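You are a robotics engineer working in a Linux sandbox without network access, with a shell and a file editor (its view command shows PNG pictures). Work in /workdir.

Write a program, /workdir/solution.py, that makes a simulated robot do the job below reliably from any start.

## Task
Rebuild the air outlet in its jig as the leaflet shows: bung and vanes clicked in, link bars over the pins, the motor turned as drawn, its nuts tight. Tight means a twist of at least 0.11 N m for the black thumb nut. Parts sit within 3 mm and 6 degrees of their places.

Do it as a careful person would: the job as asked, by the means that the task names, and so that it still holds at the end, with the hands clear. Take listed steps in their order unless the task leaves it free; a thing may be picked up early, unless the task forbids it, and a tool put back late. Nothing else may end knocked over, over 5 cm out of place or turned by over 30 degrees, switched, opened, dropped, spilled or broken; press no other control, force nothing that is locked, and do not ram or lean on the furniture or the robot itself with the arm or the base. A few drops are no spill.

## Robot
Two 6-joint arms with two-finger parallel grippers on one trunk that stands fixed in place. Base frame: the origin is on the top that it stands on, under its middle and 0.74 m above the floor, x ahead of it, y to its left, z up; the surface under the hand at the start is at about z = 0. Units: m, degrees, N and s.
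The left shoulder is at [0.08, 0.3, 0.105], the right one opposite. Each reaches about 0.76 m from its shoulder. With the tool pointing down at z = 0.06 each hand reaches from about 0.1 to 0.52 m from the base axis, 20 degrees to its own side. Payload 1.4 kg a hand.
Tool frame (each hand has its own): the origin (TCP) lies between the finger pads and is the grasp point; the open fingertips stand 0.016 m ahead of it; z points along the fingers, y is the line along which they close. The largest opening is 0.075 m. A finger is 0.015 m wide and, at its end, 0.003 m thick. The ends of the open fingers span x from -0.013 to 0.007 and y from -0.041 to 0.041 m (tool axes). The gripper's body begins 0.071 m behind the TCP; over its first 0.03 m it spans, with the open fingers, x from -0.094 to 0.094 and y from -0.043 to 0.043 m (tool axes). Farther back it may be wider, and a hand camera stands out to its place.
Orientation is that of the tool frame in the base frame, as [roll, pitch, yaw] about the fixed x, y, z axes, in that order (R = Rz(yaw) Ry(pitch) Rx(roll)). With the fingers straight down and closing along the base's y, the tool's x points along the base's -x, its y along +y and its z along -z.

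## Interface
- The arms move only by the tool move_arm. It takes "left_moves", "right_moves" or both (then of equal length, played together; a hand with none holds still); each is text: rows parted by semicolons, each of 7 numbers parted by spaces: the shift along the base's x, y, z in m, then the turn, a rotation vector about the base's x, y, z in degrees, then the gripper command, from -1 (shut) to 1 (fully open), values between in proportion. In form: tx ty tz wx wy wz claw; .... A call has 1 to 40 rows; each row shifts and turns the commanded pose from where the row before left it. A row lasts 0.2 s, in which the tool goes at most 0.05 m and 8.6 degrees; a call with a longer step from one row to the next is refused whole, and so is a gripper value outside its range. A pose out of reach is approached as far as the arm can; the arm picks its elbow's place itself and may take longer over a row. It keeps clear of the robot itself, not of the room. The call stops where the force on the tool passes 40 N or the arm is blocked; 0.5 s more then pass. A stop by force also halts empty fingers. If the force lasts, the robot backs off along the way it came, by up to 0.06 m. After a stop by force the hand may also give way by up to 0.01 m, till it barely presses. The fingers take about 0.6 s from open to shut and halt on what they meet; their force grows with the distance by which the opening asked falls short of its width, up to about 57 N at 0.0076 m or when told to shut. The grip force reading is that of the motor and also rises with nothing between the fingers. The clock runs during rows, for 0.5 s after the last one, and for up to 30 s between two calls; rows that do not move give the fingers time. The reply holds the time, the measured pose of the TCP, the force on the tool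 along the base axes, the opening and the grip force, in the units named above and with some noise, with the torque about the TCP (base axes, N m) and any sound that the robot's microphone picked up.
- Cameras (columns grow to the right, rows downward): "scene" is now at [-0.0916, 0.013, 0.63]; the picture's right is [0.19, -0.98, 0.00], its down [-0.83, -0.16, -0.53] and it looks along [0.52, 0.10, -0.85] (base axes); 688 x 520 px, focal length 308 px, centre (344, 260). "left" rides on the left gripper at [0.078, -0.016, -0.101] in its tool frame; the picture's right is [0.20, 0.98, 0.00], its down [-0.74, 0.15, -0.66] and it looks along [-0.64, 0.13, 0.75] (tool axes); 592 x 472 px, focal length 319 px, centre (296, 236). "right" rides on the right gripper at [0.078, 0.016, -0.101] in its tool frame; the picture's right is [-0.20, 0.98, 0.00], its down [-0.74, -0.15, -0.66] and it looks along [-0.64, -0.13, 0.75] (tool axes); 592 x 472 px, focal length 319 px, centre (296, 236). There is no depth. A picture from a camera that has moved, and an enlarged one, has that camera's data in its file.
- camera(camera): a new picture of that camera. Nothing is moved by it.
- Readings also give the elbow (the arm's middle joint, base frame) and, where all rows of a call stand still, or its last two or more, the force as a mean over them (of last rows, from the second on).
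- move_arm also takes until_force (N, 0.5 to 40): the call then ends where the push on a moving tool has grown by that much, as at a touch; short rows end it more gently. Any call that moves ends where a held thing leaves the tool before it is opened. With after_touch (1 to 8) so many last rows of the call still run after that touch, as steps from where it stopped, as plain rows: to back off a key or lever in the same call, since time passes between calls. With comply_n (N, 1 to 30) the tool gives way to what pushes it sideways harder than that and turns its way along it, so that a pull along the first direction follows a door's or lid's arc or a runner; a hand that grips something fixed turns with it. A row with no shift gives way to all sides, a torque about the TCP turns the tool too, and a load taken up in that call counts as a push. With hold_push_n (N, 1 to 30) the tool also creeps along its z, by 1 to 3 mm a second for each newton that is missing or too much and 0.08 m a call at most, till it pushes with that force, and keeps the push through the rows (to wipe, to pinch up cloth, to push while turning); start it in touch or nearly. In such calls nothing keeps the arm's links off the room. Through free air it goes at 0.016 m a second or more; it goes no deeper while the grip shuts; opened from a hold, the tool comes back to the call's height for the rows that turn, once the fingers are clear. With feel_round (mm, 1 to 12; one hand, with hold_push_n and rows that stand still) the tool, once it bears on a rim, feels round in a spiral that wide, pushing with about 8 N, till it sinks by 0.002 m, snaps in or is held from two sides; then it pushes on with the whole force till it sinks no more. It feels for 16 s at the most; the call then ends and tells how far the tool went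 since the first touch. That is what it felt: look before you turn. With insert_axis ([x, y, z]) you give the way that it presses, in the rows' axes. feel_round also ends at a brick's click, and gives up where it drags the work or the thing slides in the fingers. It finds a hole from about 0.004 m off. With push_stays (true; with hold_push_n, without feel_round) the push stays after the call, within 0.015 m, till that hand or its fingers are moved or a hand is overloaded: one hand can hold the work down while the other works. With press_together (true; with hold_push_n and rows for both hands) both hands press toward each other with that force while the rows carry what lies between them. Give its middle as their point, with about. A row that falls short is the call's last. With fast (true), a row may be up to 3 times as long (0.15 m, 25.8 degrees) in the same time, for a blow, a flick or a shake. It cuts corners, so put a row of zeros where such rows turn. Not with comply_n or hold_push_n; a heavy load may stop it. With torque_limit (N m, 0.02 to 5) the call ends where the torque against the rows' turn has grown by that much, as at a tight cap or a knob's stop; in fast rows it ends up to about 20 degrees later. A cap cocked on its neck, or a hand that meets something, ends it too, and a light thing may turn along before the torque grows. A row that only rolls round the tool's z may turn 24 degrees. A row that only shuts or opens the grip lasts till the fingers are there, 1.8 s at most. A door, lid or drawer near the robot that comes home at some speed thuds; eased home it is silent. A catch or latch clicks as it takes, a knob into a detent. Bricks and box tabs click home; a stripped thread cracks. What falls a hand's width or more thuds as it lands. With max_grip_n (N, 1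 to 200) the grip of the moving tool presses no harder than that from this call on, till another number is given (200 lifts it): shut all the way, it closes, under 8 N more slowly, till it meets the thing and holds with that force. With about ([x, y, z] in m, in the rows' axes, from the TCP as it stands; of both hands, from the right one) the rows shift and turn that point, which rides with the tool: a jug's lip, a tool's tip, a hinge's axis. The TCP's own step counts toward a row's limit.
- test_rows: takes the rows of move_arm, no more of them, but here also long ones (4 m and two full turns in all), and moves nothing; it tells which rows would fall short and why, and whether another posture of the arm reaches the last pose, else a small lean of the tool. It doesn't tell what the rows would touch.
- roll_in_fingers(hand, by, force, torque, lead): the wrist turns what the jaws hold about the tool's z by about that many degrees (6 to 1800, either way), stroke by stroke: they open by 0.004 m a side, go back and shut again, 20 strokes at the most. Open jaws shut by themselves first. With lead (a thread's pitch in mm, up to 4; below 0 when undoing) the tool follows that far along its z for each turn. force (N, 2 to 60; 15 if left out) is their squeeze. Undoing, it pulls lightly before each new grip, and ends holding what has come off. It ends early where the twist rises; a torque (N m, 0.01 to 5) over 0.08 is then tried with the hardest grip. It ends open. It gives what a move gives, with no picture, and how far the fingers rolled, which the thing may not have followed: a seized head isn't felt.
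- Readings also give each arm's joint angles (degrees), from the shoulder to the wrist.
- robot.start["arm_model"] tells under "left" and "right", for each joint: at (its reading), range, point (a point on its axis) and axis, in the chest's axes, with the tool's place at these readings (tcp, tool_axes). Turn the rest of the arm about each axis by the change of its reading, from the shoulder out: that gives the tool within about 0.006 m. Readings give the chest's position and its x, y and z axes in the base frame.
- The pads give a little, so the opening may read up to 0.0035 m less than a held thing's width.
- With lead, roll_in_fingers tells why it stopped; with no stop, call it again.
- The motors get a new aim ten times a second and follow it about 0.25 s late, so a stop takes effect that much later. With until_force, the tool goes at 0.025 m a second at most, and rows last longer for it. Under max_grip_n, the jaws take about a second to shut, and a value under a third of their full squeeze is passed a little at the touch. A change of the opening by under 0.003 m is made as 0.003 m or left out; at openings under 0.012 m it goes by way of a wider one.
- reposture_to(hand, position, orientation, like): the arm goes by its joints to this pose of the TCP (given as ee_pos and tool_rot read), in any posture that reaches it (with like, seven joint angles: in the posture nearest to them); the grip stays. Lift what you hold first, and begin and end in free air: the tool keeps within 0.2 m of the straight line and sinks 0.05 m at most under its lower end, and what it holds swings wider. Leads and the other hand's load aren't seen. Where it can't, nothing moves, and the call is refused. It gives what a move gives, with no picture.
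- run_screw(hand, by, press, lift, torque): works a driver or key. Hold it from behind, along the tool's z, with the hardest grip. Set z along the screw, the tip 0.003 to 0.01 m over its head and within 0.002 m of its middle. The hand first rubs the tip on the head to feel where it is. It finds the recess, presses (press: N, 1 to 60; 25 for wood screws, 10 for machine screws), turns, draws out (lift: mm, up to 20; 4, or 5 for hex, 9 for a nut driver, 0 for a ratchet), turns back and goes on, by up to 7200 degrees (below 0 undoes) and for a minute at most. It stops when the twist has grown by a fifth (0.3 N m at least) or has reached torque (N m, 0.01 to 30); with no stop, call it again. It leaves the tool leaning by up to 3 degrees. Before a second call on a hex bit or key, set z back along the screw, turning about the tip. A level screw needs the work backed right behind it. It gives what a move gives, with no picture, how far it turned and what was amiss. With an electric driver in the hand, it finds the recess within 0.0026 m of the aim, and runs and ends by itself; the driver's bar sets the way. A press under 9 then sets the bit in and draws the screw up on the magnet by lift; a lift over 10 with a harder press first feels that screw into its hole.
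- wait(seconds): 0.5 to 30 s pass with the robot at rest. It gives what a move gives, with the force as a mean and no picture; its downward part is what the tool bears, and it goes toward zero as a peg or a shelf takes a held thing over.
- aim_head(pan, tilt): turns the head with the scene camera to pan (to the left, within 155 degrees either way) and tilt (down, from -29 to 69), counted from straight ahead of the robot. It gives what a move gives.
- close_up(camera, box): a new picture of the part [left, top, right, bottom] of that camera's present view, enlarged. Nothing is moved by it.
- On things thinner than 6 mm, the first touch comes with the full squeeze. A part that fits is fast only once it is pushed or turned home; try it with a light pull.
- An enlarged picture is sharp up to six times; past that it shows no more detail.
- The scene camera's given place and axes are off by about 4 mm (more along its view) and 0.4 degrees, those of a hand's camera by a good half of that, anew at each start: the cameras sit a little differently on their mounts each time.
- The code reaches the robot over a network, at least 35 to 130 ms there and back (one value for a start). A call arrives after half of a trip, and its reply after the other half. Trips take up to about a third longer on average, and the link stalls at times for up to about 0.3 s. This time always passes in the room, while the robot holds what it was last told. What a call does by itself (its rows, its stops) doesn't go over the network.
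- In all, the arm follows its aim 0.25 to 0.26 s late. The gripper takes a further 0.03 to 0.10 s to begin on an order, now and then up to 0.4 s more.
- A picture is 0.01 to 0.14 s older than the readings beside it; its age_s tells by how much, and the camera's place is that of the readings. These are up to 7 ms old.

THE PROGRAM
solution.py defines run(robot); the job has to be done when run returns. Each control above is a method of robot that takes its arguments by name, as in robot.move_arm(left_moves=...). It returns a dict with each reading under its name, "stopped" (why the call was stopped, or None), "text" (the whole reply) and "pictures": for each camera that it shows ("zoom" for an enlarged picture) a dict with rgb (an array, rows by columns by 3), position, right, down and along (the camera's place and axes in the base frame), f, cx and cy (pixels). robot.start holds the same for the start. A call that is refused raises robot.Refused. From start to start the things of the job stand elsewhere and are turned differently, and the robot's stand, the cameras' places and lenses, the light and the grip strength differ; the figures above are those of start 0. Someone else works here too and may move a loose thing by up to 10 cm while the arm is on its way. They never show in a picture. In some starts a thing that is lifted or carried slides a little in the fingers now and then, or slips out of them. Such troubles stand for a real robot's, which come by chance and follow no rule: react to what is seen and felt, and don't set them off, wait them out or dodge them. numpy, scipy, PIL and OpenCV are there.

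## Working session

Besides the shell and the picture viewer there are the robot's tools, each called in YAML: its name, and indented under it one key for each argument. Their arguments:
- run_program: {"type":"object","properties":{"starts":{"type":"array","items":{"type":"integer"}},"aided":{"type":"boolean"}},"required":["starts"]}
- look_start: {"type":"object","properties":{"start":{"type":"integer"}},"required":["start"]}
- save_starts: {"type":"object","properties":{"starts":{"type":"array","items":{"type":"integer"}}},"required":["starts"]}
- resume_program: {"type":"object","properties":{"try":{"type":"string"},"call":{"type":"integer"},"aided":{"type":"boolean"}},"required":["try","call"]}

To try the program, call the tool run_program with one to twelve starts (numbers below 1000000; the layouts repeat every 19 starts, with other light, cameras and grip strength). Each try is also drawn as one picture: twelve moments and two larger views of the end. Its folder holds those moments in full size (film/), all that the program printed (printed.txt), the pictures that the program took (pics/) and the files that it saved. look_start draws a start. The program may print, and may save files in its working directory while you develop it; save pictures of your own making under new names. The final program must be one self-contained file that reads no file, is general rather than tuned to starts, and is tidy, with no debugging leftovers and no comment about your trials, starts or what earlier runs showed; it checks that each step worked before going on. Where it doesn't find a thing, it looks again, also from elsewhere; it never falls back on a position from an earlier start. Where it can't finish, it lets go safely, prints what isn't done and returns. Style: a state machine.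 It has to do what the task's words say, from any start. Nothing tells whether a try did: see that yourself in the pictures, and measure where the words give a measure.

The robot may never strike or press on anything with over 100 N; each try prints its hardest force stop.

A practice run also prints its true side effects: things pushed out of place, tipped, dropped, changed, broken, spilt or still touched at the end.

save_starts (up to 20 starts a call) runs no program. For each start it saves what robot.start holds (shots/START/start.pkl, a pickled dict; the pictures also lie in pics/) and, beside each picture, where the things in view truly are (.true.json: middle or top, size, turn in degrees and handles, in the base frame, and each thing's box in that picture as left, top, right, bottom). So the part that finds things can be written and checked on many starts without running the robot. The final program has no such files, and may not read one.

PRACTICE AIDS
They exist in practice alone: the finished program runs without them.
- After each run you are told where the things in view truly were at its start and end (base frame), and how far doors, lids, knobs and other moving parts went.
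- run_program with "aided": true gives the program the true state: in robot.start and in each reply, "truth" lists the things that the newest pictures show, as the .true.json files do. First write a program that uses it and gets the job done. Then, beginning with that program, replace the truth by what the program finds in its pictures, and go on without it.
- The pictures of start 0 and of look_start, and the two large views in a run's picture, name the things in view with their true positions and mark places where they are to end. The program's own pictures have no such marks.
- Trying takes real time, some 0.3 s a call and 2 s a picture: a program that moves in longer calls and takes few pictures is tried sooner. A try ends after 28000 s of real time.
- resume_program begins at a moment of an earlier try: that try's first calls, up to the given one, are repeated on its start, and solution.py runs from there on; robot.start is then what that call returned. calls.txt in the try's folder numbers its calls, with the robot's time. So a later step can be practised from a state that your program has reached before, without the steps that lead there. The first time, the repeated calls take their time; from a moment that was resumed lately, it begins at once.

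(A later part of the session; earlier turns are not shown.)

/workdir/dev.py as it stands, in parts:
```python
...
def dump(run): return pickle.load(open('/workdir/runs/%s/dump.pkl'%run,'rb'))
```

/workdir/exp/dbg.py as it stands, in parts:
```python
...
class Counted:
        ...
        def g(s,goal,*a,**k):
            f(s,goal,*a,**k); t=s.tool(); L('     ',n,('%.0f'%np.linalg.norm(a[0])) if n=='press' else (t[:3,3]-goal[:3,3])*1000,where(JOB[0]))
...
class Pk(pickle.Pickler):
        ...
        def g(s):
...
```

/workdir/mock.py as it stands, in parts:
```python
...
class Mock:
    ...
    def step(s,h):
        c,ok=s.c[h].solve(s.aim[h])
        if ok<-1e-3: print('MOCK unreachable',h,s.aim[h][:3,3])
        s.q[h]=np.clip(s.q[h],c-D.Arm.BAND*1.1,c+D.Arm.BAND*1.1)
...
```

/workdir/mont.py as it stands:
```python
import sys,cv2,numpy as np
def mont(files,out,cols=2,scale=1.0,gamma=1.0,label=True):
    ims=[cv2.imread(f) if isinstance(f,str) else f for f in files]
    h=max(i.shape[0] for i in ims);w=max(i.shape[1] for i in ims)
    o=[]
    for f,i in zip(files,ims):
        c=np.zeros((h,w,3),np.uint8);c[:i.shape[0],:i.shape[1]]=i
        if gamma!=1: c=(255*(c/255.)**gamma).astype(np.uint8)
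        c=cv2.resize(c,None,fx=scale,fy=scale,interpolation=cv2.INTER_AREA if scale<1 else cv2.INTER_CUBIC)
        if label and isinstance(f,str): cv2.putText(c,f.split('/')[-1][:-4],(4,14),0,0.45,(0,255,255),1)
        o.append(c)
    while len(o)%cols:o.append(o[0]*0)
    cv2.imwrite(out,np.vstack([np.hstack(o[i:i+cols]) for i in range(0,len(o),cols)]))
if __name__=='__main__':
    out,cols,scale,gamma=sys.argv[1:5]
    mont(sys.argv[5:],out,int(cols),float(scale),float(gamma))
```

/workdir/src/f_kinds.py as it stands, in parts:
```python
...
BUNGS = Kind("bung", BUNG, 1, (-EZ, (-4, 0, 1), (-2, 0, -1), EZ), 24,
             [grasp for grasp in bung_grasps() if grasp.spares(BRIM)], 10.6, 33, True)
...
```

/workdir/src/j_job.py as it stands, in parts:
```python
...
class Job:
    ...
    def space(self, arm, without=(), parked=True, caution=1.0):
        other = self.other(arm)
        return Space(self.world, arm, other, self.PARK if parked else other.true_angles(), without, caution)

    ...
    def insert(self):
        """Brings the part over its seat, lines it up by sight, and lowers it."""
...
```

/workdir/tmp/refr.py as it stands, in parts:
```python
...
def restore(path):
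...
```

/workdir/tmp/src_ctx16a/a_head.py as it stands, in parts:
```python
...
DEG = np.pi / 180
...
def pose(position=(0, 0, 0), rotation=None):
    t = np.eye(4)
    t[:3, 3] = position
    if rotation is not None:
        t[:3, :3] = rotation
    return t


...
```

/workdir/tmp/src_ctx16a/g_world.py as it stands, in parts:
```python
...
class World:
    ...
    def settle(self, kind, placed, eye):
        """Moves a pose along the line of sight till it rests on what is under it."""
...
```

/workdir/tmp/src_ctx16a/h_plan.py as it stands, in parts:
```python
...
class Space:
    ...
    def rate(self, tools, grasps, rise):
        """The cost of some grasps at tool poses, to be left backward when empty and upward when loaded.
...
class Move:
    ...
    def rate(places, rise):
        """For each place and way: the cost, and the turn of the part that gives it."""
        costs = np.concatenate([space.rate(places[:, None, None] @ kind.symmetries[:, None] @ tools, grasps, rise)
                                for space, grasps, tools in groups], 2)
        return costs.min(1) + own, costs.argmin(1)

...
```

```bash
cd /workdir; R=runs/040_start; for s in 118 121 123 125; do echo == $s; grep "fit motor\|DROPPED" ${R}$s/log.txt | cut -c1-150 | awk '{print}' | sed -n 1,200p | grep -A14 -m3 DROPPED | tail -16; done; python3 mont.py tmp/m.png 4 0.6 1 ${R}114/n088.jpg ${R}114/n091.jpg ${R}114/n092.jpg ${R}114/n081.jpg
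```

```text
== 118
 352    fit motor OK sup 0.88 n330 col 0.81 sh 1.00 at [ 442.3 -710.6   11.9] yaw -138 up 1.00 moved [ 0.3 -0.9 -1.   0.4 -0.5 -0. ] n108
 359 DROPPED [  65.5 -317.8  122.4]
 362    fit motor NO sup 0.13 n42 col 0.72 sh 1.00 at [ 464.9 -577.3   14.1] yaw 119 up 1.00 moved [ 2.4  2.5  3.2  0.3  0.1 -2. ] n110
 362    fit motor NO sup 0.15 n46 col 0.82 sh 1.00 at [ 478.2 -580.     4.6] yaw 170 up 0.94 moved [  7.7  -6.8  -6.5 -16.5 -12.4 -11.9] n111
 363    fit motor NO sup 0.10 n38 col 0.75 sh 1.00 at [ 469.4 -578.4    8.9] yaw 120 up 1.00 moved [ 0.5 -3.2 -2.1  0.   0.3 -4.7] n112
 363    fit motor NO sup 0.12 n31 col 0.89 sh 1.00 at [ 475.1 -571.9    0.7] yaw 146 up 0.64 moved [  9.9 -16.   -7.7 -27.5 -42.    8.2] n113
 364    fit motor NO sup 0.10 n21 col 0.51 sh 1.00 at [ 479.7 -552.9   13.8] yaw 15 up 1.00 moved [-1.9 -1.2  2.8  0.  -0.3  6.7] n114
 364    fit motor NO sup 0.08 n22 col 0.51 sh 1.00 at [ 479.2 -554.9   11.9] yaw 29 up 0.98 moved [-5.3 -4.   1.1 -2.1 10.6 20.9] n115
 367    fit motor NO sup 0.22 n46 col 0.62 sh 0.86 at [ 466.5 -577.6    8.5] yaw 68 up 1.00 moved [-4.7 -3.1 -2.4  0.2 -0.3  4.3] n116
 367    fit motor NO sup 0.28 n55 col 0.66 sh 0.89 at [ 466.1 -576.3    7.6] yaw 123 up 0.99 moved [-5.8 -4.3 -3.5 -5.5 -7.9 -1.3] n117
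 368    fit motor NO sup 0.20 n42 col 0.59 sh 0.89 at [ 461.6 -571.7   13.3] yaw 137 up 1.00 moved [-1.9  1.1  2.3 -0.9 -0.6 -4.4] n118
 368    fit motor NO sup 0.19 n37 col 0.83 sh 0.95 at [ 458.9 -576.8   12.7] yaw 137 up 0.83 moved [  0.3   1.2   2.3 -28.4 -19.1  -8.3] n119
 369    fit motor NO sup 0.38 n18 col 0.40 sh 0.09 at [ 495.7 -563.2    6.2] yaw -56 up 1.00 moved [-7.3  4.9 -4.8  0.2  0.1 -2.7] n120
 369    fit motor NO sup 0.45 n17 col 0.46 sh 0.09 at [ 495.8 -574.6   14.2] yaw -46 up 0.93 moved [-2.6 -1.8  4.1  1.7 21.6  6. ] n121
 376    fit motor NO sup 0.12 n38 col 0.71 sh 1.00 at [ 463.  -567.3   13.4] yaw 40 up 1.00 moved [ 3.9  1.6  2.4  0.4  0.2 -7.7] n122
 376    fit motor NO sup 0.20 n56 col 0.82 sh 1.00 at [ 453.  -579.7    1.9] yaw 92 up 0.88 moved [  6.    3.1  -7.7  -1.8 -28.5  -9.3] n123
== 121
 375    fit motor OK sup 0.93 n369 col 0.98 sh 1.00 at [ 129.  -460.8   14. ] yaw 89 up 1.00 moved [-0.4 -0.7  0.1  0.4  0.2  0. ] n129
 382 DROPPED [   1.8 -244.7   90.8]
 385    fit motor NO sup 0.17 n51 col 0.70 sh 0.94 at [ 338.3 -265.6   11.7] yaw -14 up 1.00 moved [-1.3 -0.4  0.8  0.4 -0.3  0.7] n130
 385    fit motor NO sup 0.24 n70 col 0.75 sh 1.00 at [ 334.2 -284.    15.3] yaw -172 up 0.84 moved [ -3.8 -18.1  -3.6 -32.3  -5.7  17.2] n131
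 386    fit motor NO sup 0.14 n49 col 0.75 sh 1.00 at [ 319.3 -271.7   21.5] yaw 57 up 1.00 moved [ 2.4  0.4  5.5 -0.1 -0.4 -3.1] n132
 386    fit motor NO sup 0.13 n47 col 0.78 sh 0.98 at [ 324.7 -276.9   12.3] yaw 63 up 0.98 moved [  2.4  -7.   -3.6  -1.3 -11.2   2.9] n133
 387    fit motor NO sup 0.12 n38 col 0.66 sh 1.00 at [ 349.2 -282.3   15.9] yaw -89 up 1.00 moved [-3.6 -1.7  4.9  0.2  0.6 -0. ] n134
 387    fit motor NO sup 0.23 n85 col 0.71 sh 0.97 at [ 338.7 -286.9    8.1] yaw -150 up 0.90 moved [ -1.5 -14.7 -11.  -24.6   8.2  -9.7] n135
 392    fit motor NO sup 0.11 n50 col 0.82 sh 0.74 at [ 339.6 -251.5   10.4] yaw 14 up 1.00 moved [-1.1  3.3 -0.6 -0.3  0.6 10. ] n136
 392    fit motor NO sup 0.19 n60 col 0.83 sh 0.76 at [ 344.4 -257.6    5.3] yaw 4 up 0.94 moved [  1.5  -6.3  -5.8 -16.8  12.    1.6] n137
 393    fit motor NO sup 0.19 n74 col 0.80 sh 1.00 at [ 329.7 -259.5   23.6] yaw 174 up 1.00 moved [ 4.5 -3.6  7.6  0.8  0.7 17.7] n138
 393    fit motor NO sup 0.18 n78 col 0.88 sh 0.91 at [ 327.7 -256.2   16.4] yaw 172 up 0.90 moved [ 3.8 -4.2  2.2 12.  22.6 12.9] n139
 394    fit motor NO sup 0.13 n46 col 0.66 sh 1.00 at [ 332.9 -291.9   24. ] yaw 176 up 1.00 moved [ 0.  -0.9  5.  -0.4 -0.5 -3. ] n140
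 394    fit motor NO sup 0.20 n68 col 0.82 sh 1.00 at [ 330.  -284.5   19.8] yaw -164 up 0.89 moved [  6.  -11.7   0.9 -20.1 -17.8  13.1] n141
 404    fit motor NO sup 0.22 n49 col 0.65 sh 0.94 at [ 313.3 -271.8   11.4] yaw 71 up 1.00 moved [-0.1  3.8  0.4  0.2  0.   0.2] n144
 404    fit motor NO sup 0.12 n28 col 0.84 sh 0.88 at [ 334.  -260.5    9.8] yaw -0 up 1.00 moved [-0.5 -0.1 -1.2 -2.   1.2  3.6] n145
== 123
 335    fit motor OK sup 0.91 n373 col 0.93 sh 1.00 at [ 591.3 -404.9   12.4] yaw 122 up 1.00 moved [ 0.2  0.5 -0.   0.3  0.2  0.1] n094
 344 DROPPED [ 37.3 -86.3 169.5]
 355    fit motor NO sup 0.26 n76 col 0.85 sh 0.94 at [272.3 195.9  30.6] yaw -101 up 1.00 moved [  0.8   0.6  -1.4  -0.5  -0.5 -13.5] n096
 355    fit motor NO sup 0.30 n88 col 0.85 sh 0.98 at [266.6 191.6  33.3] yaw -93 up 0.94 moved [ -9.8  -8.5   0.9 -19.   -5.9  10.3] n097
 356    fit motor NO sup 0.26 n99 col 0.58 sh 0.91 at [275.  163.5  30.4] yaw 90 up 1.00 moved [ -5.6  -2.9  -1.6   0.4   0.  -16.5] n098
 356    fit motor NO sup 0.19 n51 col 0.86 sh 0.95 at [261.2 177.   26.7] yaw -141 up 0.71 moved [  9.   -3.7  -2.8  -9.2 -43.7  11.8] n099
 357    fit motor NO sup 0.14 n48 col 0.54 sh 0.98 at [283.1 151.   37.3] yaw -167 up 1.00 moved [-10.3   0.6   5.3   0.2   0.    3. ] n100
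 357    fit motor NO sup 0.17 n58 col 0.56 sh 0.85 at [282.9 150.   30. ] yaw -174 up 0.98 moved [-8.1  0.  -2.1 -7.5 -7.7 -4.3] n101
 369    fit motor NO sup 0.25 n20 col 0.66 sh 0.26 at [384.1 -75.3   9.9] yaw 85 up 1.00 moved [-2.7  4.1 -1.1  0.3 -0.8 -5.1] n105
 369    fit motor NO sup 0.31 n27 col 0.82 sh 0.20 at [387.7 -88.2   6.8] yaw 149 up 0.96 moved [  0.3  -8.   -4.5 -16.8  -2.1  -4.4] n106
 370    fit motor NO sup 0.07 n29 col 0.86 sh 0.74 at [362.6 -62.   32.6] yaw 157 up 1.00 moved [-0.8 -1.2  0.6 -0.8 -0.6  4.7] n107
 370    fit motor NO sup 0.11 n31 col 0.86 sh 0.77 at [361.7 -61.7  33.7] yaw 151 up 0.97 moved [  2.9  -0.6   2.1   1.7 -13.7  -1.1] n108
 371    fit motor NO sup 0.23 n12 col 0.46 sh 0.14 at [370.5 -41.   14.3] yaw -59 up 1.00 moved [ 4.1 -5.9  3.3 -0.2 -0.2  8.1] n109
 371    fit motor NO sup 1.00 n7 col 0.50 sh 0.02 at [371.5 -32.7   6.6] yaw -67 up 0.98 moved [ -3.6  -4.   -4.7 -11.6   3.9   0.3] n110
 387    fit motor NO sup 0.23 n57 col 0.84 sh 1.00 at [ 274.5 -188.6   32.6] yaw -90 up 1.00 moved [ 0.1  2.1  0.6 -0.7 -0.2  0.5] n115
 387    fit motor NO sup 0.27 n73 col 0.86 sh 0.98 at [ 273.3 -185.9   34.2] yaw -84 up 0.98 moved [-4.9  0.1  2.2 -3.9 10.8  7. ] n116
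== 125
 297    fit motor OK sup 0.90 n334 col 0.94 sh 1.00 at [ 318.7 -343.8   15. ] yaw 48 up 0.95 moved [ 0.5 -0.2  0.1 -0.  -0.1 -0.1] n088
 304 DROPPED [  43.9 -212.   103.3]
 307    fit motor NO sup 0.34 n89 col 0.78 sh 0.91 at [ 378.8 -318.1    4.4] yaw -6 up 1.00 moved [ 21.4 -12.1  -6.6  -0.3   0.3 -26.1] n090
 307    fit motor NO sup 0.50 n178 col 0.66 sh 0.95 at [ 378.7 -312.5   12.6] yaw 173 up 0.96 moved [-5.   1.1  2.   0.3 16.  -4.4] n091
 308    fit motor NO sup 0.29 n101 col 0.84 sh 1.00 at [ 374.4 -317.9   10.6] yaw -8 up 1.00 moved [ 4.5 -2.  -0.4 -0.7 -2.  17.1] n092
 308    fit motor NO sup 0.32 n107 col 0.86 sh 0.95 at [ 377.7 -318.2   11.5] yaw -26 up 0.97 moved [ 10.    0.9   1.2   8.5 -10.4  -0. ] n093
 309    fit motor NO sup 0.31 n114 col 0.86 sh 1.00 at [ 375.4 -318.1   10.2] yaw -8 up 1.00 moved [-11.5  -1.2  -8.8  -0.6  -3.2  14.3] n094
 309    fit motor NO sup 0.56 n217 col 0.72 sh 0.97 at [ 377.6 -318.3   12.4] yaw -7 up 0.95 moved [ -7.5   1.4  -5.7   8.7 -15.1  15.4] n095
 312    fit motor NO sup 0.20 n51 col 0.82 sh 0.94 at [ 371.6 -314.4   12.6] yaw -35 up 1.00 moved [ 0.8  0.9  1.6 -0.4  0.7 -2.6] n096
 312    fit motor NO sup 0.34 n82 col 0.69 sh 0.89 at [ 378.6 -314.3   12. ] yaw 167 up 0.98 moved [-0.9 -3.6  0.8 -6.5  7.9  9.4] n097
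 313    fit motor NO sup 0.22 n54 col 0.82 sh 0.94 at [ 370.5 -313.8   13.8] yaw -34 up 1.00 moved [2.1 0.1 2.8 0.  0.6 5.2] n098
 313    fit motor OK sup 0.62 n127 col 0.69 sh 0.85 at [ 378.3 -311.3   15.6] yaw 173 up 0.96 moved [-5.8  4.7  5.  -1.1 17.  -7.4] n099
 316    fit motor OK sup 0.67 n180 col 0.65 sh 0.95 at [ 379.1 -311.3   13. ] yaw 173 up 0.96 moved [ 0.5 -0.2 -2.4 -0.6 -0.7 -0.4] n100
 318    fit motor OK sup 0.59 n202 col 0.58 sh 0.95 at [ 379.1 -311.4   13. ] yaw 173 up 0.96 moved [-0.2 -0.  -0.  -0.5  0.7  0.1] n101
 325    fit motor OK sup 0.67 n184 col 0.62 sh 0.95 at [ 378.5 -308.7   12.6] yaw 174 up 0.96 moved [ 1.1 -2.5 -0.3  0.2 -0.4  0.7] n102
 327    fit motor OK sup 0.56 n197 col 0.60 sh 0.95 at [ 379.2 -309.    13.1] yaw 174 up 0.95 moved [-1.   0.1  0.3 -0.3  0.8  0.1] n103
```

View /workdir/tmp/m.png

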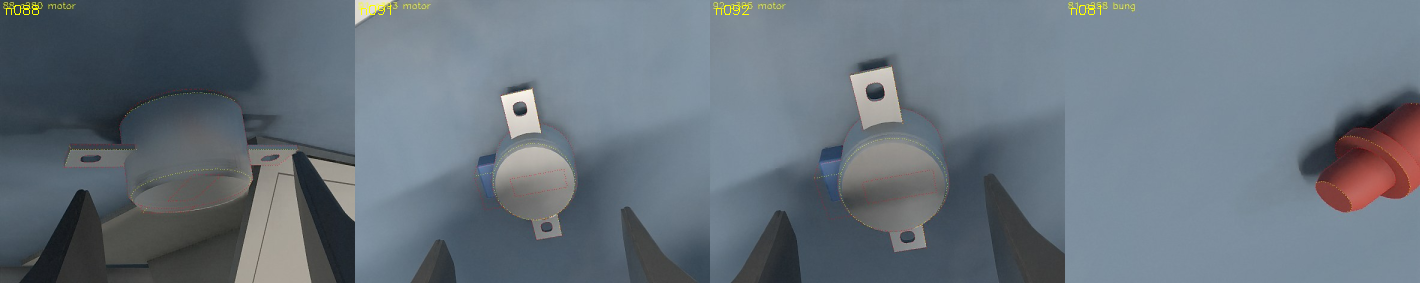

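```bash
cd /workdir; ls runs/040_start114/snap00*; cat > tmp/p114.py <<'EOF'
import sys,time; sys.path.insert(0,'/workdir/tmp')
from refr import *
fs=sorted(glob.glob('runs/040_start114/snap*.z'))
for f in fs[1:6]:
    job=restore(f); w=job.world; step=job.steps[0]; thing=step.thing
    if thing.pose is not None: break
if thing.pose is None: thing.pose=[d for d in dump('040_start114') if d['what']=='fit' and d['kind']=='bung' and d['ok']][-1]['T']; thing.pose=w.settle(BUNGS,thing.pose,np.array([.15,0,.2]))
print(f,thing.pose.round(3))
tools=np.array([g.pose for g in BUNGS.grasps])
TT=[(round(g.width*1000),int(round(np.arctan2(-g.pads[0,2],-g.pads[2,2])/DEG))) for g in BUNGS.grasps]
for a in job.arms:
  for caution in (1,-1):
    sp=job.space(a,[thing],caution=caution)
    c=sp.rate(thing.pose[None,None,None]@BUNGS.symmetries[:,None]@tools,BUNGS.grasps,0.02)[0]
    print(a.side,caution,[(t,float(round(x,1))) for t,x in zip(TT,c.min(0)) if np.isfinite(x)])
print(TT)
EOF
python3 tmp/p114.py; grep -n "def scan" -B1 -A42 src/d_fit.py; grep -n "def tumble" -A32 src/d_fit.py; grep -n "^def spots" -A8 src/*.py;  grep -n "^def dots" -A14 src/*.py; grep -n "^class Model" -A22 src/*.py; grep -n "metal" -B6 -A8 src/d_fit.py | head -60
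```

```text
runs/040_start114/snap0047.z
runs/040_start114/snap0060.z
runs/040_start114/snap0066.z
runs/040_start114/snap0068.z
runs/040_start114/snap0074.z
runs/040_start114/snap0076.z
runs/040_start114/snap0078.z
runs/040_start114/snap0080.z
runs/040_start114/snap0082.z
runs/040_start114/snap0076.z [[-0.24  0.07 -0.97  0.16]
 [ 0.02  1.    0.07 -0.04]
 [ 0.97 -0.   -0.24  0.01]
 [ 0.    0.    0.    1.  ]]
left 1 []
left -1 []
right 1 []
right -1 []
[(14, 180), (14, 165), (16, 60), (16, 45), (16, 30), (16, 15), (16, 0), (16, -15), (16, -30), (16, -45), (16, -60), (16, -75), (16, -90), (16, -105), (14, -135), (14, -150), (14, -165)]
310-
311:def scan(model, picture, rest, allowed, tries=3000, wanted=4):
312-    """Poses (base axes) at which a model's colours match, anywhere in a picture.
313-
314-    rest is the model's pose but for its place on the table and its turn about the vertical.
315-    """
316-    name, _, (anchors, _) = model.patches[0]
317-    anchors = apply(rest, anchors)
318-    size = np.ptp(apply(rest, model.shape.ends.reshape(-1, 3))[:, :2], axis=0).max()
319-    origin, to_camera = picture.pose[:3, 3], inv(picture.pose)
320-
321-    def hits(pixels, z):
322-        rays = picture.ray(pixels) @ picture.pose[:3, :3].T
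323-        return origin + rays * ((z - origin[2]) / np.minimum(rays[:, 2], -1e-3))[:, None]
324-
325-    key = picture.colour(name)[::2, ::2] * (picture.covered[::2, ::2] == 0)
326-    v, u = np.nonzero(key > 0.4)
327-    points = hits(2 * np.c_[u, v], anchors[:, 2].mean())
328-    keep = allowed(points)
329-    if keep.sum() < 4:
330-        return []
331-    u, v, depth = u[keep], v[keep], apply(to_camera, points[keep])[:, 2]
332-    scale = picture.f / np.median(depth)
333-    crowd = cv2.blur(key, (int(size * scale * 1.2) + 1,) * 2)
334-    weight = (1.001 - crowd[v, u]) ** 4 * cv2.blur(key, (3, 3))[v, u] ** 2 * depth ** 2
335-    k = RANDOM.choice(len(u), tries, p=weight / weight.sum())
336-    yaw, anchor = RANDOM.uniform(-np.pi, np.pi, tries), RANDOM.choice(anchors, tries)
337-    place = (hits(2 * np.c_[u[k], v[k]], anchor[:, 2]) @ (1, 1j, 0)) - anchor @ (1, 1j, 0) * np.exp(1j * yaw)
338-    for width in size * np.array([0.12, 0.05, 0.02, 0.01]):
339-        poses = flat_pose(place.real, place.imag, 0, yaw) @ rest
340-        scores = colour_scores(model, picture, to_camera @ poses, 2 ** round(np.log2(0.5 + 0.15 * width * scale)) // 1)
341-        order, best = np.argsort(-scores * allowed(poses[:, :3, 3])), []
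342-        while len(order) and len(best) < 6 * wanted:
343-            best.append(order[0])
344-            order = order[(abs(place[order] - place[order[0]]) > 0.35 * size)
345-                          | (abs(wrap(yaw[order] - yaw[order[0]])) > 50 * DEG)]
346-        noise = RANDOM.standard_normal((3, tries // 3)) * width * (np.arange(tries // 3) >= len(best))
347-        place, yaw = (np.resize(x[best], tries // 3) for x in (place, yaw))
348-        place, yaw = place + noise[0] + 1j * noise[1], yaw + 3 * noise[2] / size
349-    return [(scores[k], poses[k]) for k in best]
350-
351-
352-def tumble(plate, picture, middle, tries=8000, kept=40, wanted=6):
353-    """A few poses (base axes) at which the profile of a dark plate matches, near a point and turned in any way."""
352:def tumble(plate, picture, middle, tries=8000, kept=40, wanted=6):
353-    """A few poses (base axes) at which the profile of a dark plate matches, near a point and turned in any way."""
354-    centre, way = plate[0].mean(0), middle - picture.pose[:3, 3]
355-    scale, upward = picture.f / np.linalg.norm(way), way / way[2]
356-    turns = Rotation.from_quat(RANDOM.standard_normal((3 * tries, 4)))
357-    places = middle + np.outer(RANDOM.uniform(0.003, 0.04, len(turns)) - middle[2], upward)
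358-    places[:, :2] += RANDOM.normal(0, 0.008, (len(turns), 2))
359-    for width in np.array([4, 2.5, 1.6, 1, 0.6]) * MM:
360-        axes, seen = picture.pose[:3, :3].T @ turns.as_matrix(), apply(inv(picture.pose), places)
361-        pixels, ahead = (picture.project(points @ axes.swapaxes(1, 2) + seen[:, None]) for points in plate - centre)
362-        facing = np.sum(axes[:, :, 1] * unit(seen), 1)
363-        out = unit(ahead - pixels)[..., ::-1] * (-1, 1) * np.sign(facing)[:, None, None]
364-        dark = picture.colour("black|grey", round(0.6 * width * scale) + 1)
365-        inner, outer = (picture.sample(pixels + side * width * scale * out, dark)[..., 0] for side in (-1, 1))
366-        match = inner - outer + picture.near_edges(pixels, out, width * scale)
367-        scores = np.where(picture.shows(pixels), match, UNSEEN).mean(1) * np.minimum(1, 0.4 + 1.5 * abs(facing))
368-        order, best, quats = np.argsort(-scores)[:1500], [], turns.as_quat()
369-        while len(order) and len(best) < kept:
370-            best.append(order[0])
371-            order = order[np.abs(quats[order] @ quats[order[0]]) < np.cos(12 * DEG)]
372-        best, noise = np.resize(best, tries), RANDOM.normal(0, width, (tries, 7)) * (np.arange(tries) >= kept)[:, None]
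373-        turns = Rotation.from_rotvec(noise[:, :3] / 0.02) * turns[best]
374-        places = places[best] + 0.6 * noise[:, 3:6] + 4 * noise[:, 6:] * unit(way)
375-        places += np.outer(np.clip(places[:, 2], 0.002, 0.05) - places[:, 2], upward)
376-    return [pose(places[k], turns[k].as_matrix()) @ pose(-centre) for k in range(wanted)]
src/b_shape.py:176:def spots(xs, ys, z):
src/b_shape.py-177-    """A grid of points (mm) on a level face."""
src/b_shape.py-178-    points = np.array([(x, y, z) for x in xs for y in ys], float) * MM
src/b_shape.py-179-    return points, np.tile(EZ, (len(points), 1))
src/b_shape.py-180-
src/b_shape.py-181-
src/b_shape.py-182-def rim(half_x, half_y, away=9):
src/b_shape.py-183-    """A patch of bare table round a board."""
src/b_shape.py-184-    x, y = half_x + away, half_y + away
src/b_shape.py:157:def dots(shape, n=40):
src/b_shape.py-158-    """Points spread over a shape's faces, with their normals."""
src/b_shape.py-159-    a, b, c = shape.triangles.transpose(1, 0, 2)
src/b_shape.py-160-    normal = np.cross(b - a, c - a)
src/b_shape.py-161-    area = np.cumsum(np.linalg.norm(normal, axis=1))
src/b_shape.py-162-    k = np.searchsorted(area, (np.arange(n) + 0.5) / n * area[-1])
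src/b_shape.py-163-    u, v = (np.arange(n)[:, None] * (0.7549, 0.5698) % 1).T[..., None]
src/b_shape.py-164-    u, v = np.where(u + v > 1, 1 - u, u), np.where(u + v > 1, 1 - v, v)
src/b_shape.py-165-    return a[k] + u * (b - a)[k] + v * (c - a)[k], unit(normal[k])
src/b_shape.py-166-
src/b_shape.py-167-
src/b_shape.py-168-def profile(outline, n):
src/b_shape.py-169-    """Points evenly along an outline (mm) in the x-z plane, and others just ahead of them."""
src/b_shape.py-170-    ring = np.r_[outline, outline[:1]] * MM
src/b_shape.py-171-    length = np.r_[0, np.cumsum(np.linalg.norm(np.diff(ring, axis=0), axis=1))]
src/b_shape.py:189:class Model:
src/b_shape.py-190-    """A shape with patches of colour: (name of the colour, weight, points and normals)."""
src/b_shape.py-191-
src/b_shape.py-192-    def __init__(self, shape, *patches):
src/b_shape.py-193-        self.shape, self.patches = shape, patches
src/b_shape.py-194-
src/b_shape.py-195-
3-
4-# The ranges of lightness, blueness and greenness (logarithms) that make up each colour.
5-TABLE_TINT = (0.0, 0.42, 0.03)
6-COLOURS = {
7-    "table": ((-1.2, 0.25, -0.1), (0.7, 0.75, 0.15)),
8-    "white": ((0.1, -0.3, -0.1), (3.0, 0.22, 0.12)),
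9:    "metal": ((-1.3, -0.35, -0.1), (3.0, 0.3, 0.12)),
10-    "hollow": ((-5.0, -0.4, -0.2), (0.05, 0.6, 0.2)),
11-    "black": ((-5.0, -0.45, -0.2), (-0.7, 0.6, 0.2)),
12-    "grey": ((-1.2, -0.2, -0.08), (0.0, 0.2, 0.08)),
13-    "wood": ((-2.2, -1.2, -0.07), (0.9, -0.35, 0.25)),
14-    "brass": ((-2.0, -3.0, 0.22), (1.2, -0.6, 1.5)),
15-    "red": ((-2.5, -3.0, -2.0), (1.0, -0.5, -0.22)),
16-    "teal": ((-1.6, 0.45, 0.25), (1.0, 2.0, 1.0)),
17-    "blue": ((-1.6, 0.75, -0.15), (0.8, 2.0, 0.2))}
```

```bash
cd /workdir; python3 mont.py tmp/m.png 4 0.6 1 runs/040_start118/n110.jpg runs/040_start118/n116.jpg runs/040_start118/n122.jpg runs/040_start121/n130.jpg runs/040_start121/n138.jpg runs/040_start123/n107.jpg runs/040_start125/n091.jpg runs/040_start125/n101.jpg; grep "fit bung\|move\|SETB" runs/040_start119/log.txt | grep -v frame | sed -n 1,20p | cut -c1-140
```

```text
   1    fit leaflet OK sup 0.98 n189 col 0.84 sh 0.94 at [577.7 146.4 135.6] yaw -2 up 1.00 moved [  0.8 -10.    4.3   1.1  -0.9  -1. ] n002
   2    fit vane board OK sup 0.85 n511 col 0.69 sh 1.00 at [405.4  -8.3  41.6] yaw 7 up 1.00 moved [ -7.6  -4.4   3.6   0.3  -0.4 -16.1] n0
   3    fit vane board OK sup 0.83 n486 col 0.67 sh 1.00 at [408.7 303.   43.7] yaw 18 up 1.00 moved [-6.9 -2.8  5.7  0.2 -0.3 -0. ] n004
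   4    fit link board NO sup 0.82 n273 col 0.70 sh 0.52 at [333.6 500.8  14.7] yaw 19 up 1.00 moved [-1.2 -2.9  6.2  0.6 -0.2  2.2] n005
   5    fit link board NO sup 0.33 n118 col 0.62 sh 0.71 at [358.3 526.2   7.4] yaw -72 up 1.00 moved [39.2  8.1 -1.1  2.  -1.5 -5.9] n006
   6    fit motor board NO sup 0.59 n126 col 0.57 sh 0.71 at [346.8 508.7   9.6] yaw -162 up 1.00 moved [-10.4  -2.1  -0.3   0.8   0.9   1.3
   7    fit motor board NO sup 0.49 n126 col 0.54 sh 0.81 at [312.5 494.4  13.4] yaw 18 up 1.00 moved [21.2  3.2  3.5 -0.5 -0.8  2.3] n008
   8    fit motor board NO sup 0.14 n44 col 0.53 sh 0.71 at [373.1 429.1  11.9] yaw -156 up 1.00 moved [  0.6 -10.7   2.    0.6   0.    0.8]
   9    fit link bar OK sup 1.00 n148 col 0.82 sh 0.71 at [316.7 509.1  10.5] yaw -160 up 1.00 moved [ 6.   6.3  6.5 -1.6  0.5  4. ] n010
  10    fit link bar NO sup 0.99 n132 col 0.81 sh 0.67 at [366.1 527.9   8.4] yaw 19 up 1.00 moved [-5.2 -4.8  4.4  1.3 -0.6  0.2] n011
  10    fit link bar NO sup 1.00 n133 col 0.81 sh 0.67 at [366.6 529.3   7.3] yaw 20 up 1.00 moved [-4.2 -3.6  3.3  2.3 -1.3  1. ] n012
  11    fit link bar NO sup 0.76 n119 col 0.77 sh 0.84 at [377.4 489.5  10.3] yaw -161 up 1.00 moved [  7.7 -16.8   6.3  -1.1   0.5  -6.9] n
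  11    fit link bar NO sup 0.77 n121 col 0.77 sh 0.84 at [378.1 490.4   9.1] yaw -160 up 1.00 moved [  6.7 -17.4   5.1  -2.1   1.2  -6.1] n
  12    fit link bar NO sup 0.34 n18 col 0.50 sh 0.28 at [359.2 607.9   3.9] yaw -177 up 1.00 moved [ 3.4 -1.3 -0.1  0.3 -0.1  9.5] n015
  12    fit link bar NO sup 0.32 n20 col 0.52 sh 0.29 at [362.4 605.4   4.2] yaw 171 up 0.99 moved [-0.6  0.8  0.2 -0.1  7.8 -2.2] n016
  13    fit nut OK sup 0.97 n66 col 0.58 sh 1.00 at [98.  -8.1  8. ] yaw 108 up -0.00 moved [ -0.9  -2.4  -3.6 -11.5  -0.   -0.1] n017
  14    fit nut OK sup 0.89 n65 col 0.64 sh 1.00 at [161.4  45.5   7. ] yaw -107 up 0.00 moved [-1.9  0.3 -3.2 -0.1  0.2 -0.1] n018
  21    fit link board OK sup 0.77 n364 col 0.82 sh 0.71 at [333.7 500.8  14.5] yaw 19 up 1.00 moved [-0.7 -2.5  6.   0.3 -0.3 -3.2] n019
  22    fit link bar OK sup 1.00 n196 col 0.95 sh 1.00 at [359.  512.2  24.1] yaw -161 up 1.00 moved [ 2.6  3.3  3.1 -0.6  0.5  2.5] n020
  23    fit link bar OK sup 1.00 n189 col 0.97 sh 0.93 at [311.4 496.1  23.7] yaw -161 up 1.00 moved [ 2.7  6.2  2.7 -0.6  0.4  1.5] n021
```

View /workdir/tmp/m.png

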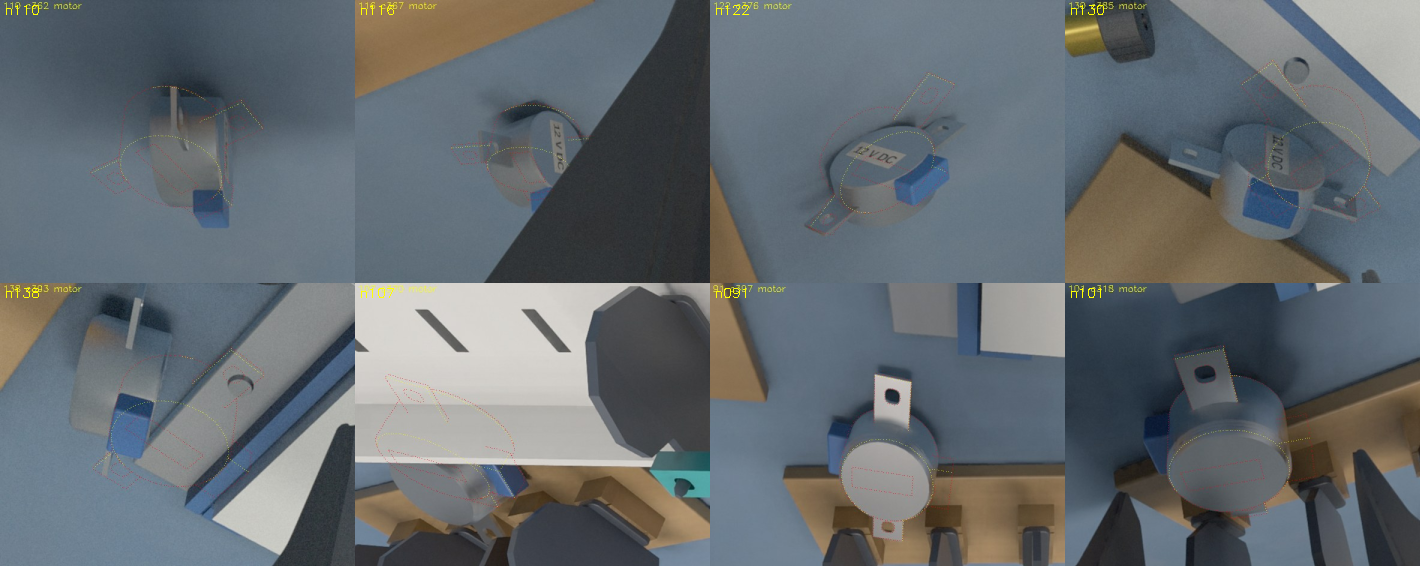

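```bash
cd /workdir; sed -n 232,310p src/d_fit.py; grep -n "^def offset" -A6 src/a_head.py;  grep -n "^def spread" -A8 src/a_head.py
```

```text
def colour_scores(model, picture, poses, blur=0):
    """How well a model's colours match the picture at each of many poses."""
    total = 0
    for name, weight, (points, normals) in model.patches:
        seen = points @ poses[:, :3, :3].swapaxes(1, 2) + poses[:, None, :3, 3]
        facing = np.clip(-3 * np.sum(normals @ poses[:, :3, :3].swapaxes(1, 2) * unit(seen), 2), 0, 1)
        pixels = picture.project(seen)
        match = np.where(picture.shows(pixels), picture.sample(pixels, picture.colour(name, blur))[..., 0], UNSEEN)
        total = total + weight * (np.sum(match * facing, 1) + UNSEEN / 4) / (facing.sum(1) + 1 / 4)
    return total / sum(patch[1] for patch in model.patches)


def edge_scores(outline, picture, poses, blur):
    """How near an outline lies to the picture's edges at each of many poses."""
    pixels = picture.project(outline.points @ poses[:, :3, :3].swapaxes(1, 2) + poses[:, None, :3, 3])
    near = picture.near_edges(pixels, outline.across, blur)
    return np.where(picture.shows(pixels), near, UNSEEN).sum(1) / (len(outline.points) + 1)


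def search(model, picture, guess, doubt, obstacles=None, tries=1000, wanted=4):
    """Random search round a guess for a few different poses whose edges and colours match."""
    root = np.linalg.cholesky(doubt)
    outline = Outline(model.shape, guess, picture, obstacles, 3, 110)
    if len(outline.points) < 6:
        return guess[None]

    def moved(draws):
        moves = draws @ root.T
        poses = np.tile(np.eye(4), (len(draws), 1, 1))
        poses[:, :3, 3], poses[:, :3, :3] = moves[:, :3], Rotation.from_rotvec(moves[:, 3:]).as_matrix()
        return guess @ poses

    slides = np.array([picture.project(apply(t, outline.points)) - outline.pixels for t in moved(0.01 * np.eye(6))])
    slides = 100 * slides.reshape(6, -1) / np.sqrt(len(outline.points))
    strengths, ways = np.linalg.eigh(slides @ slides.T)
    strengths = np.sqrt(np.abs(strengths)) + 1e-6
    parents, width = np.zeros((1, 6)), 1.3 * strengths.max()
    while True:
        draws = RANDOM.standard_normal((tries, 6)) * np.minimum(width / strengths, 1.3 if len(parents) == 1 else 0.5)
        draws = parents[np.arange(tries) % len(parents)] + draws @ ways.T
        draws[:len(parents)] = parents
        poses = moved(draws)
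        scores = (edge_scores(outline, picture, poses, 1 + 0.2 * width) - 0.004 * np.sum(draws ** 2, 1)
                  + 0.5 * colour_scores(model, picture, poses, 2 ** round(np.log2(0.5 + 0.2 * width)) // 1))
        order, best = np.argsort(-scores), []
        while len(order) and len(best) < (wanted if width < 1.5 else 14):
            best.append(order[0])
            order = order[np.linalg.norm((draws[order] - draws[order[0]]) @ slides, axis=1) > 2 + 0.5 * width]
        if width < 1.5:
            return poses[best][scores[best] > scores.max() - 0.15]
        parents, width = draws[best], 0.45 * width


def locate(model, picture, guess, doubt, obstacles=None, tries=1000):
    """The best fit of a model near a guess."""
    fits = [fit_shape(model.shape, picture, start, doubt, obstacles, (5, 3), guess)
            for start in search(model, picture, guess, doubt, obstacles, tries)]
    for fit in fits:
        fit.colour = colour_scores(model, picture, fit.pose[None])[0]
        away = as_six(inv(guess) @ fit.pose)
        fit.merit = fit.support + 0.5 * fit.colour - 0.003 * away @ np.linalg.solve(doubt, away)
    return max(fits, key=lambda fit: fit.merit)


def fit_frame(model, picture, guess, doubt, obstacles):
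    """The best fit of the frame.  It has many edges alike, so a fit far from the guess counts less."""
    def fitted(start, reach):
        fit = fit_shape(model.shape, picture, start, 4 * doubt + spread(2, 2, 2, 1, 1, 1), obstacles, reach, guess)
        away = as_six(inv(guess) @ fit.pose)
        fit.merit = fit.support - min(0.003 * away @ np.linalg.solve(doubt + fit.covariance, away), 0.25)
        return fit

    fits = [fitted(guess, (10, 6, 4, 3))]
    if fits[0].merit < 0.82 or np.trace(doubt[:3, :3]) > (5 * MM) ** 2:
        fits += [fitted(locate(model, picture, guess, wider, obstacles, 2500).pose, (4, 3))
                 for wider in (doubt + spread(2, 2, 2, 0.7, 0.7, 0.7), 2 * doubt)]
    return max(fits, key=lambda fit: fit.merit)


86:def offset(six):
87-    """Pose of a shift and a rotation vector."""
88-    return pose(six[:3], rot(six[3:]))
89-
90-
91-def as_six(t):
92-    return np.r_[t[:3, 3], rotvec(t)]
106:def spread(*values, of=None):
107-    """Covariance of three errors in mm and three in degrees.
108-
109-    They are along and about a thing's own axes or, given its pose, the axes it stands in.
110-    """
111-    axes = np.kron(np.eye(2), np.eye(3) if of is None else of[:3, :3])
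112-    return axes.T @ np.diag(np.square(np.multiply(values, [MM, MM, MM, DEG, DEG, DEG]))) @ axes
113-
```

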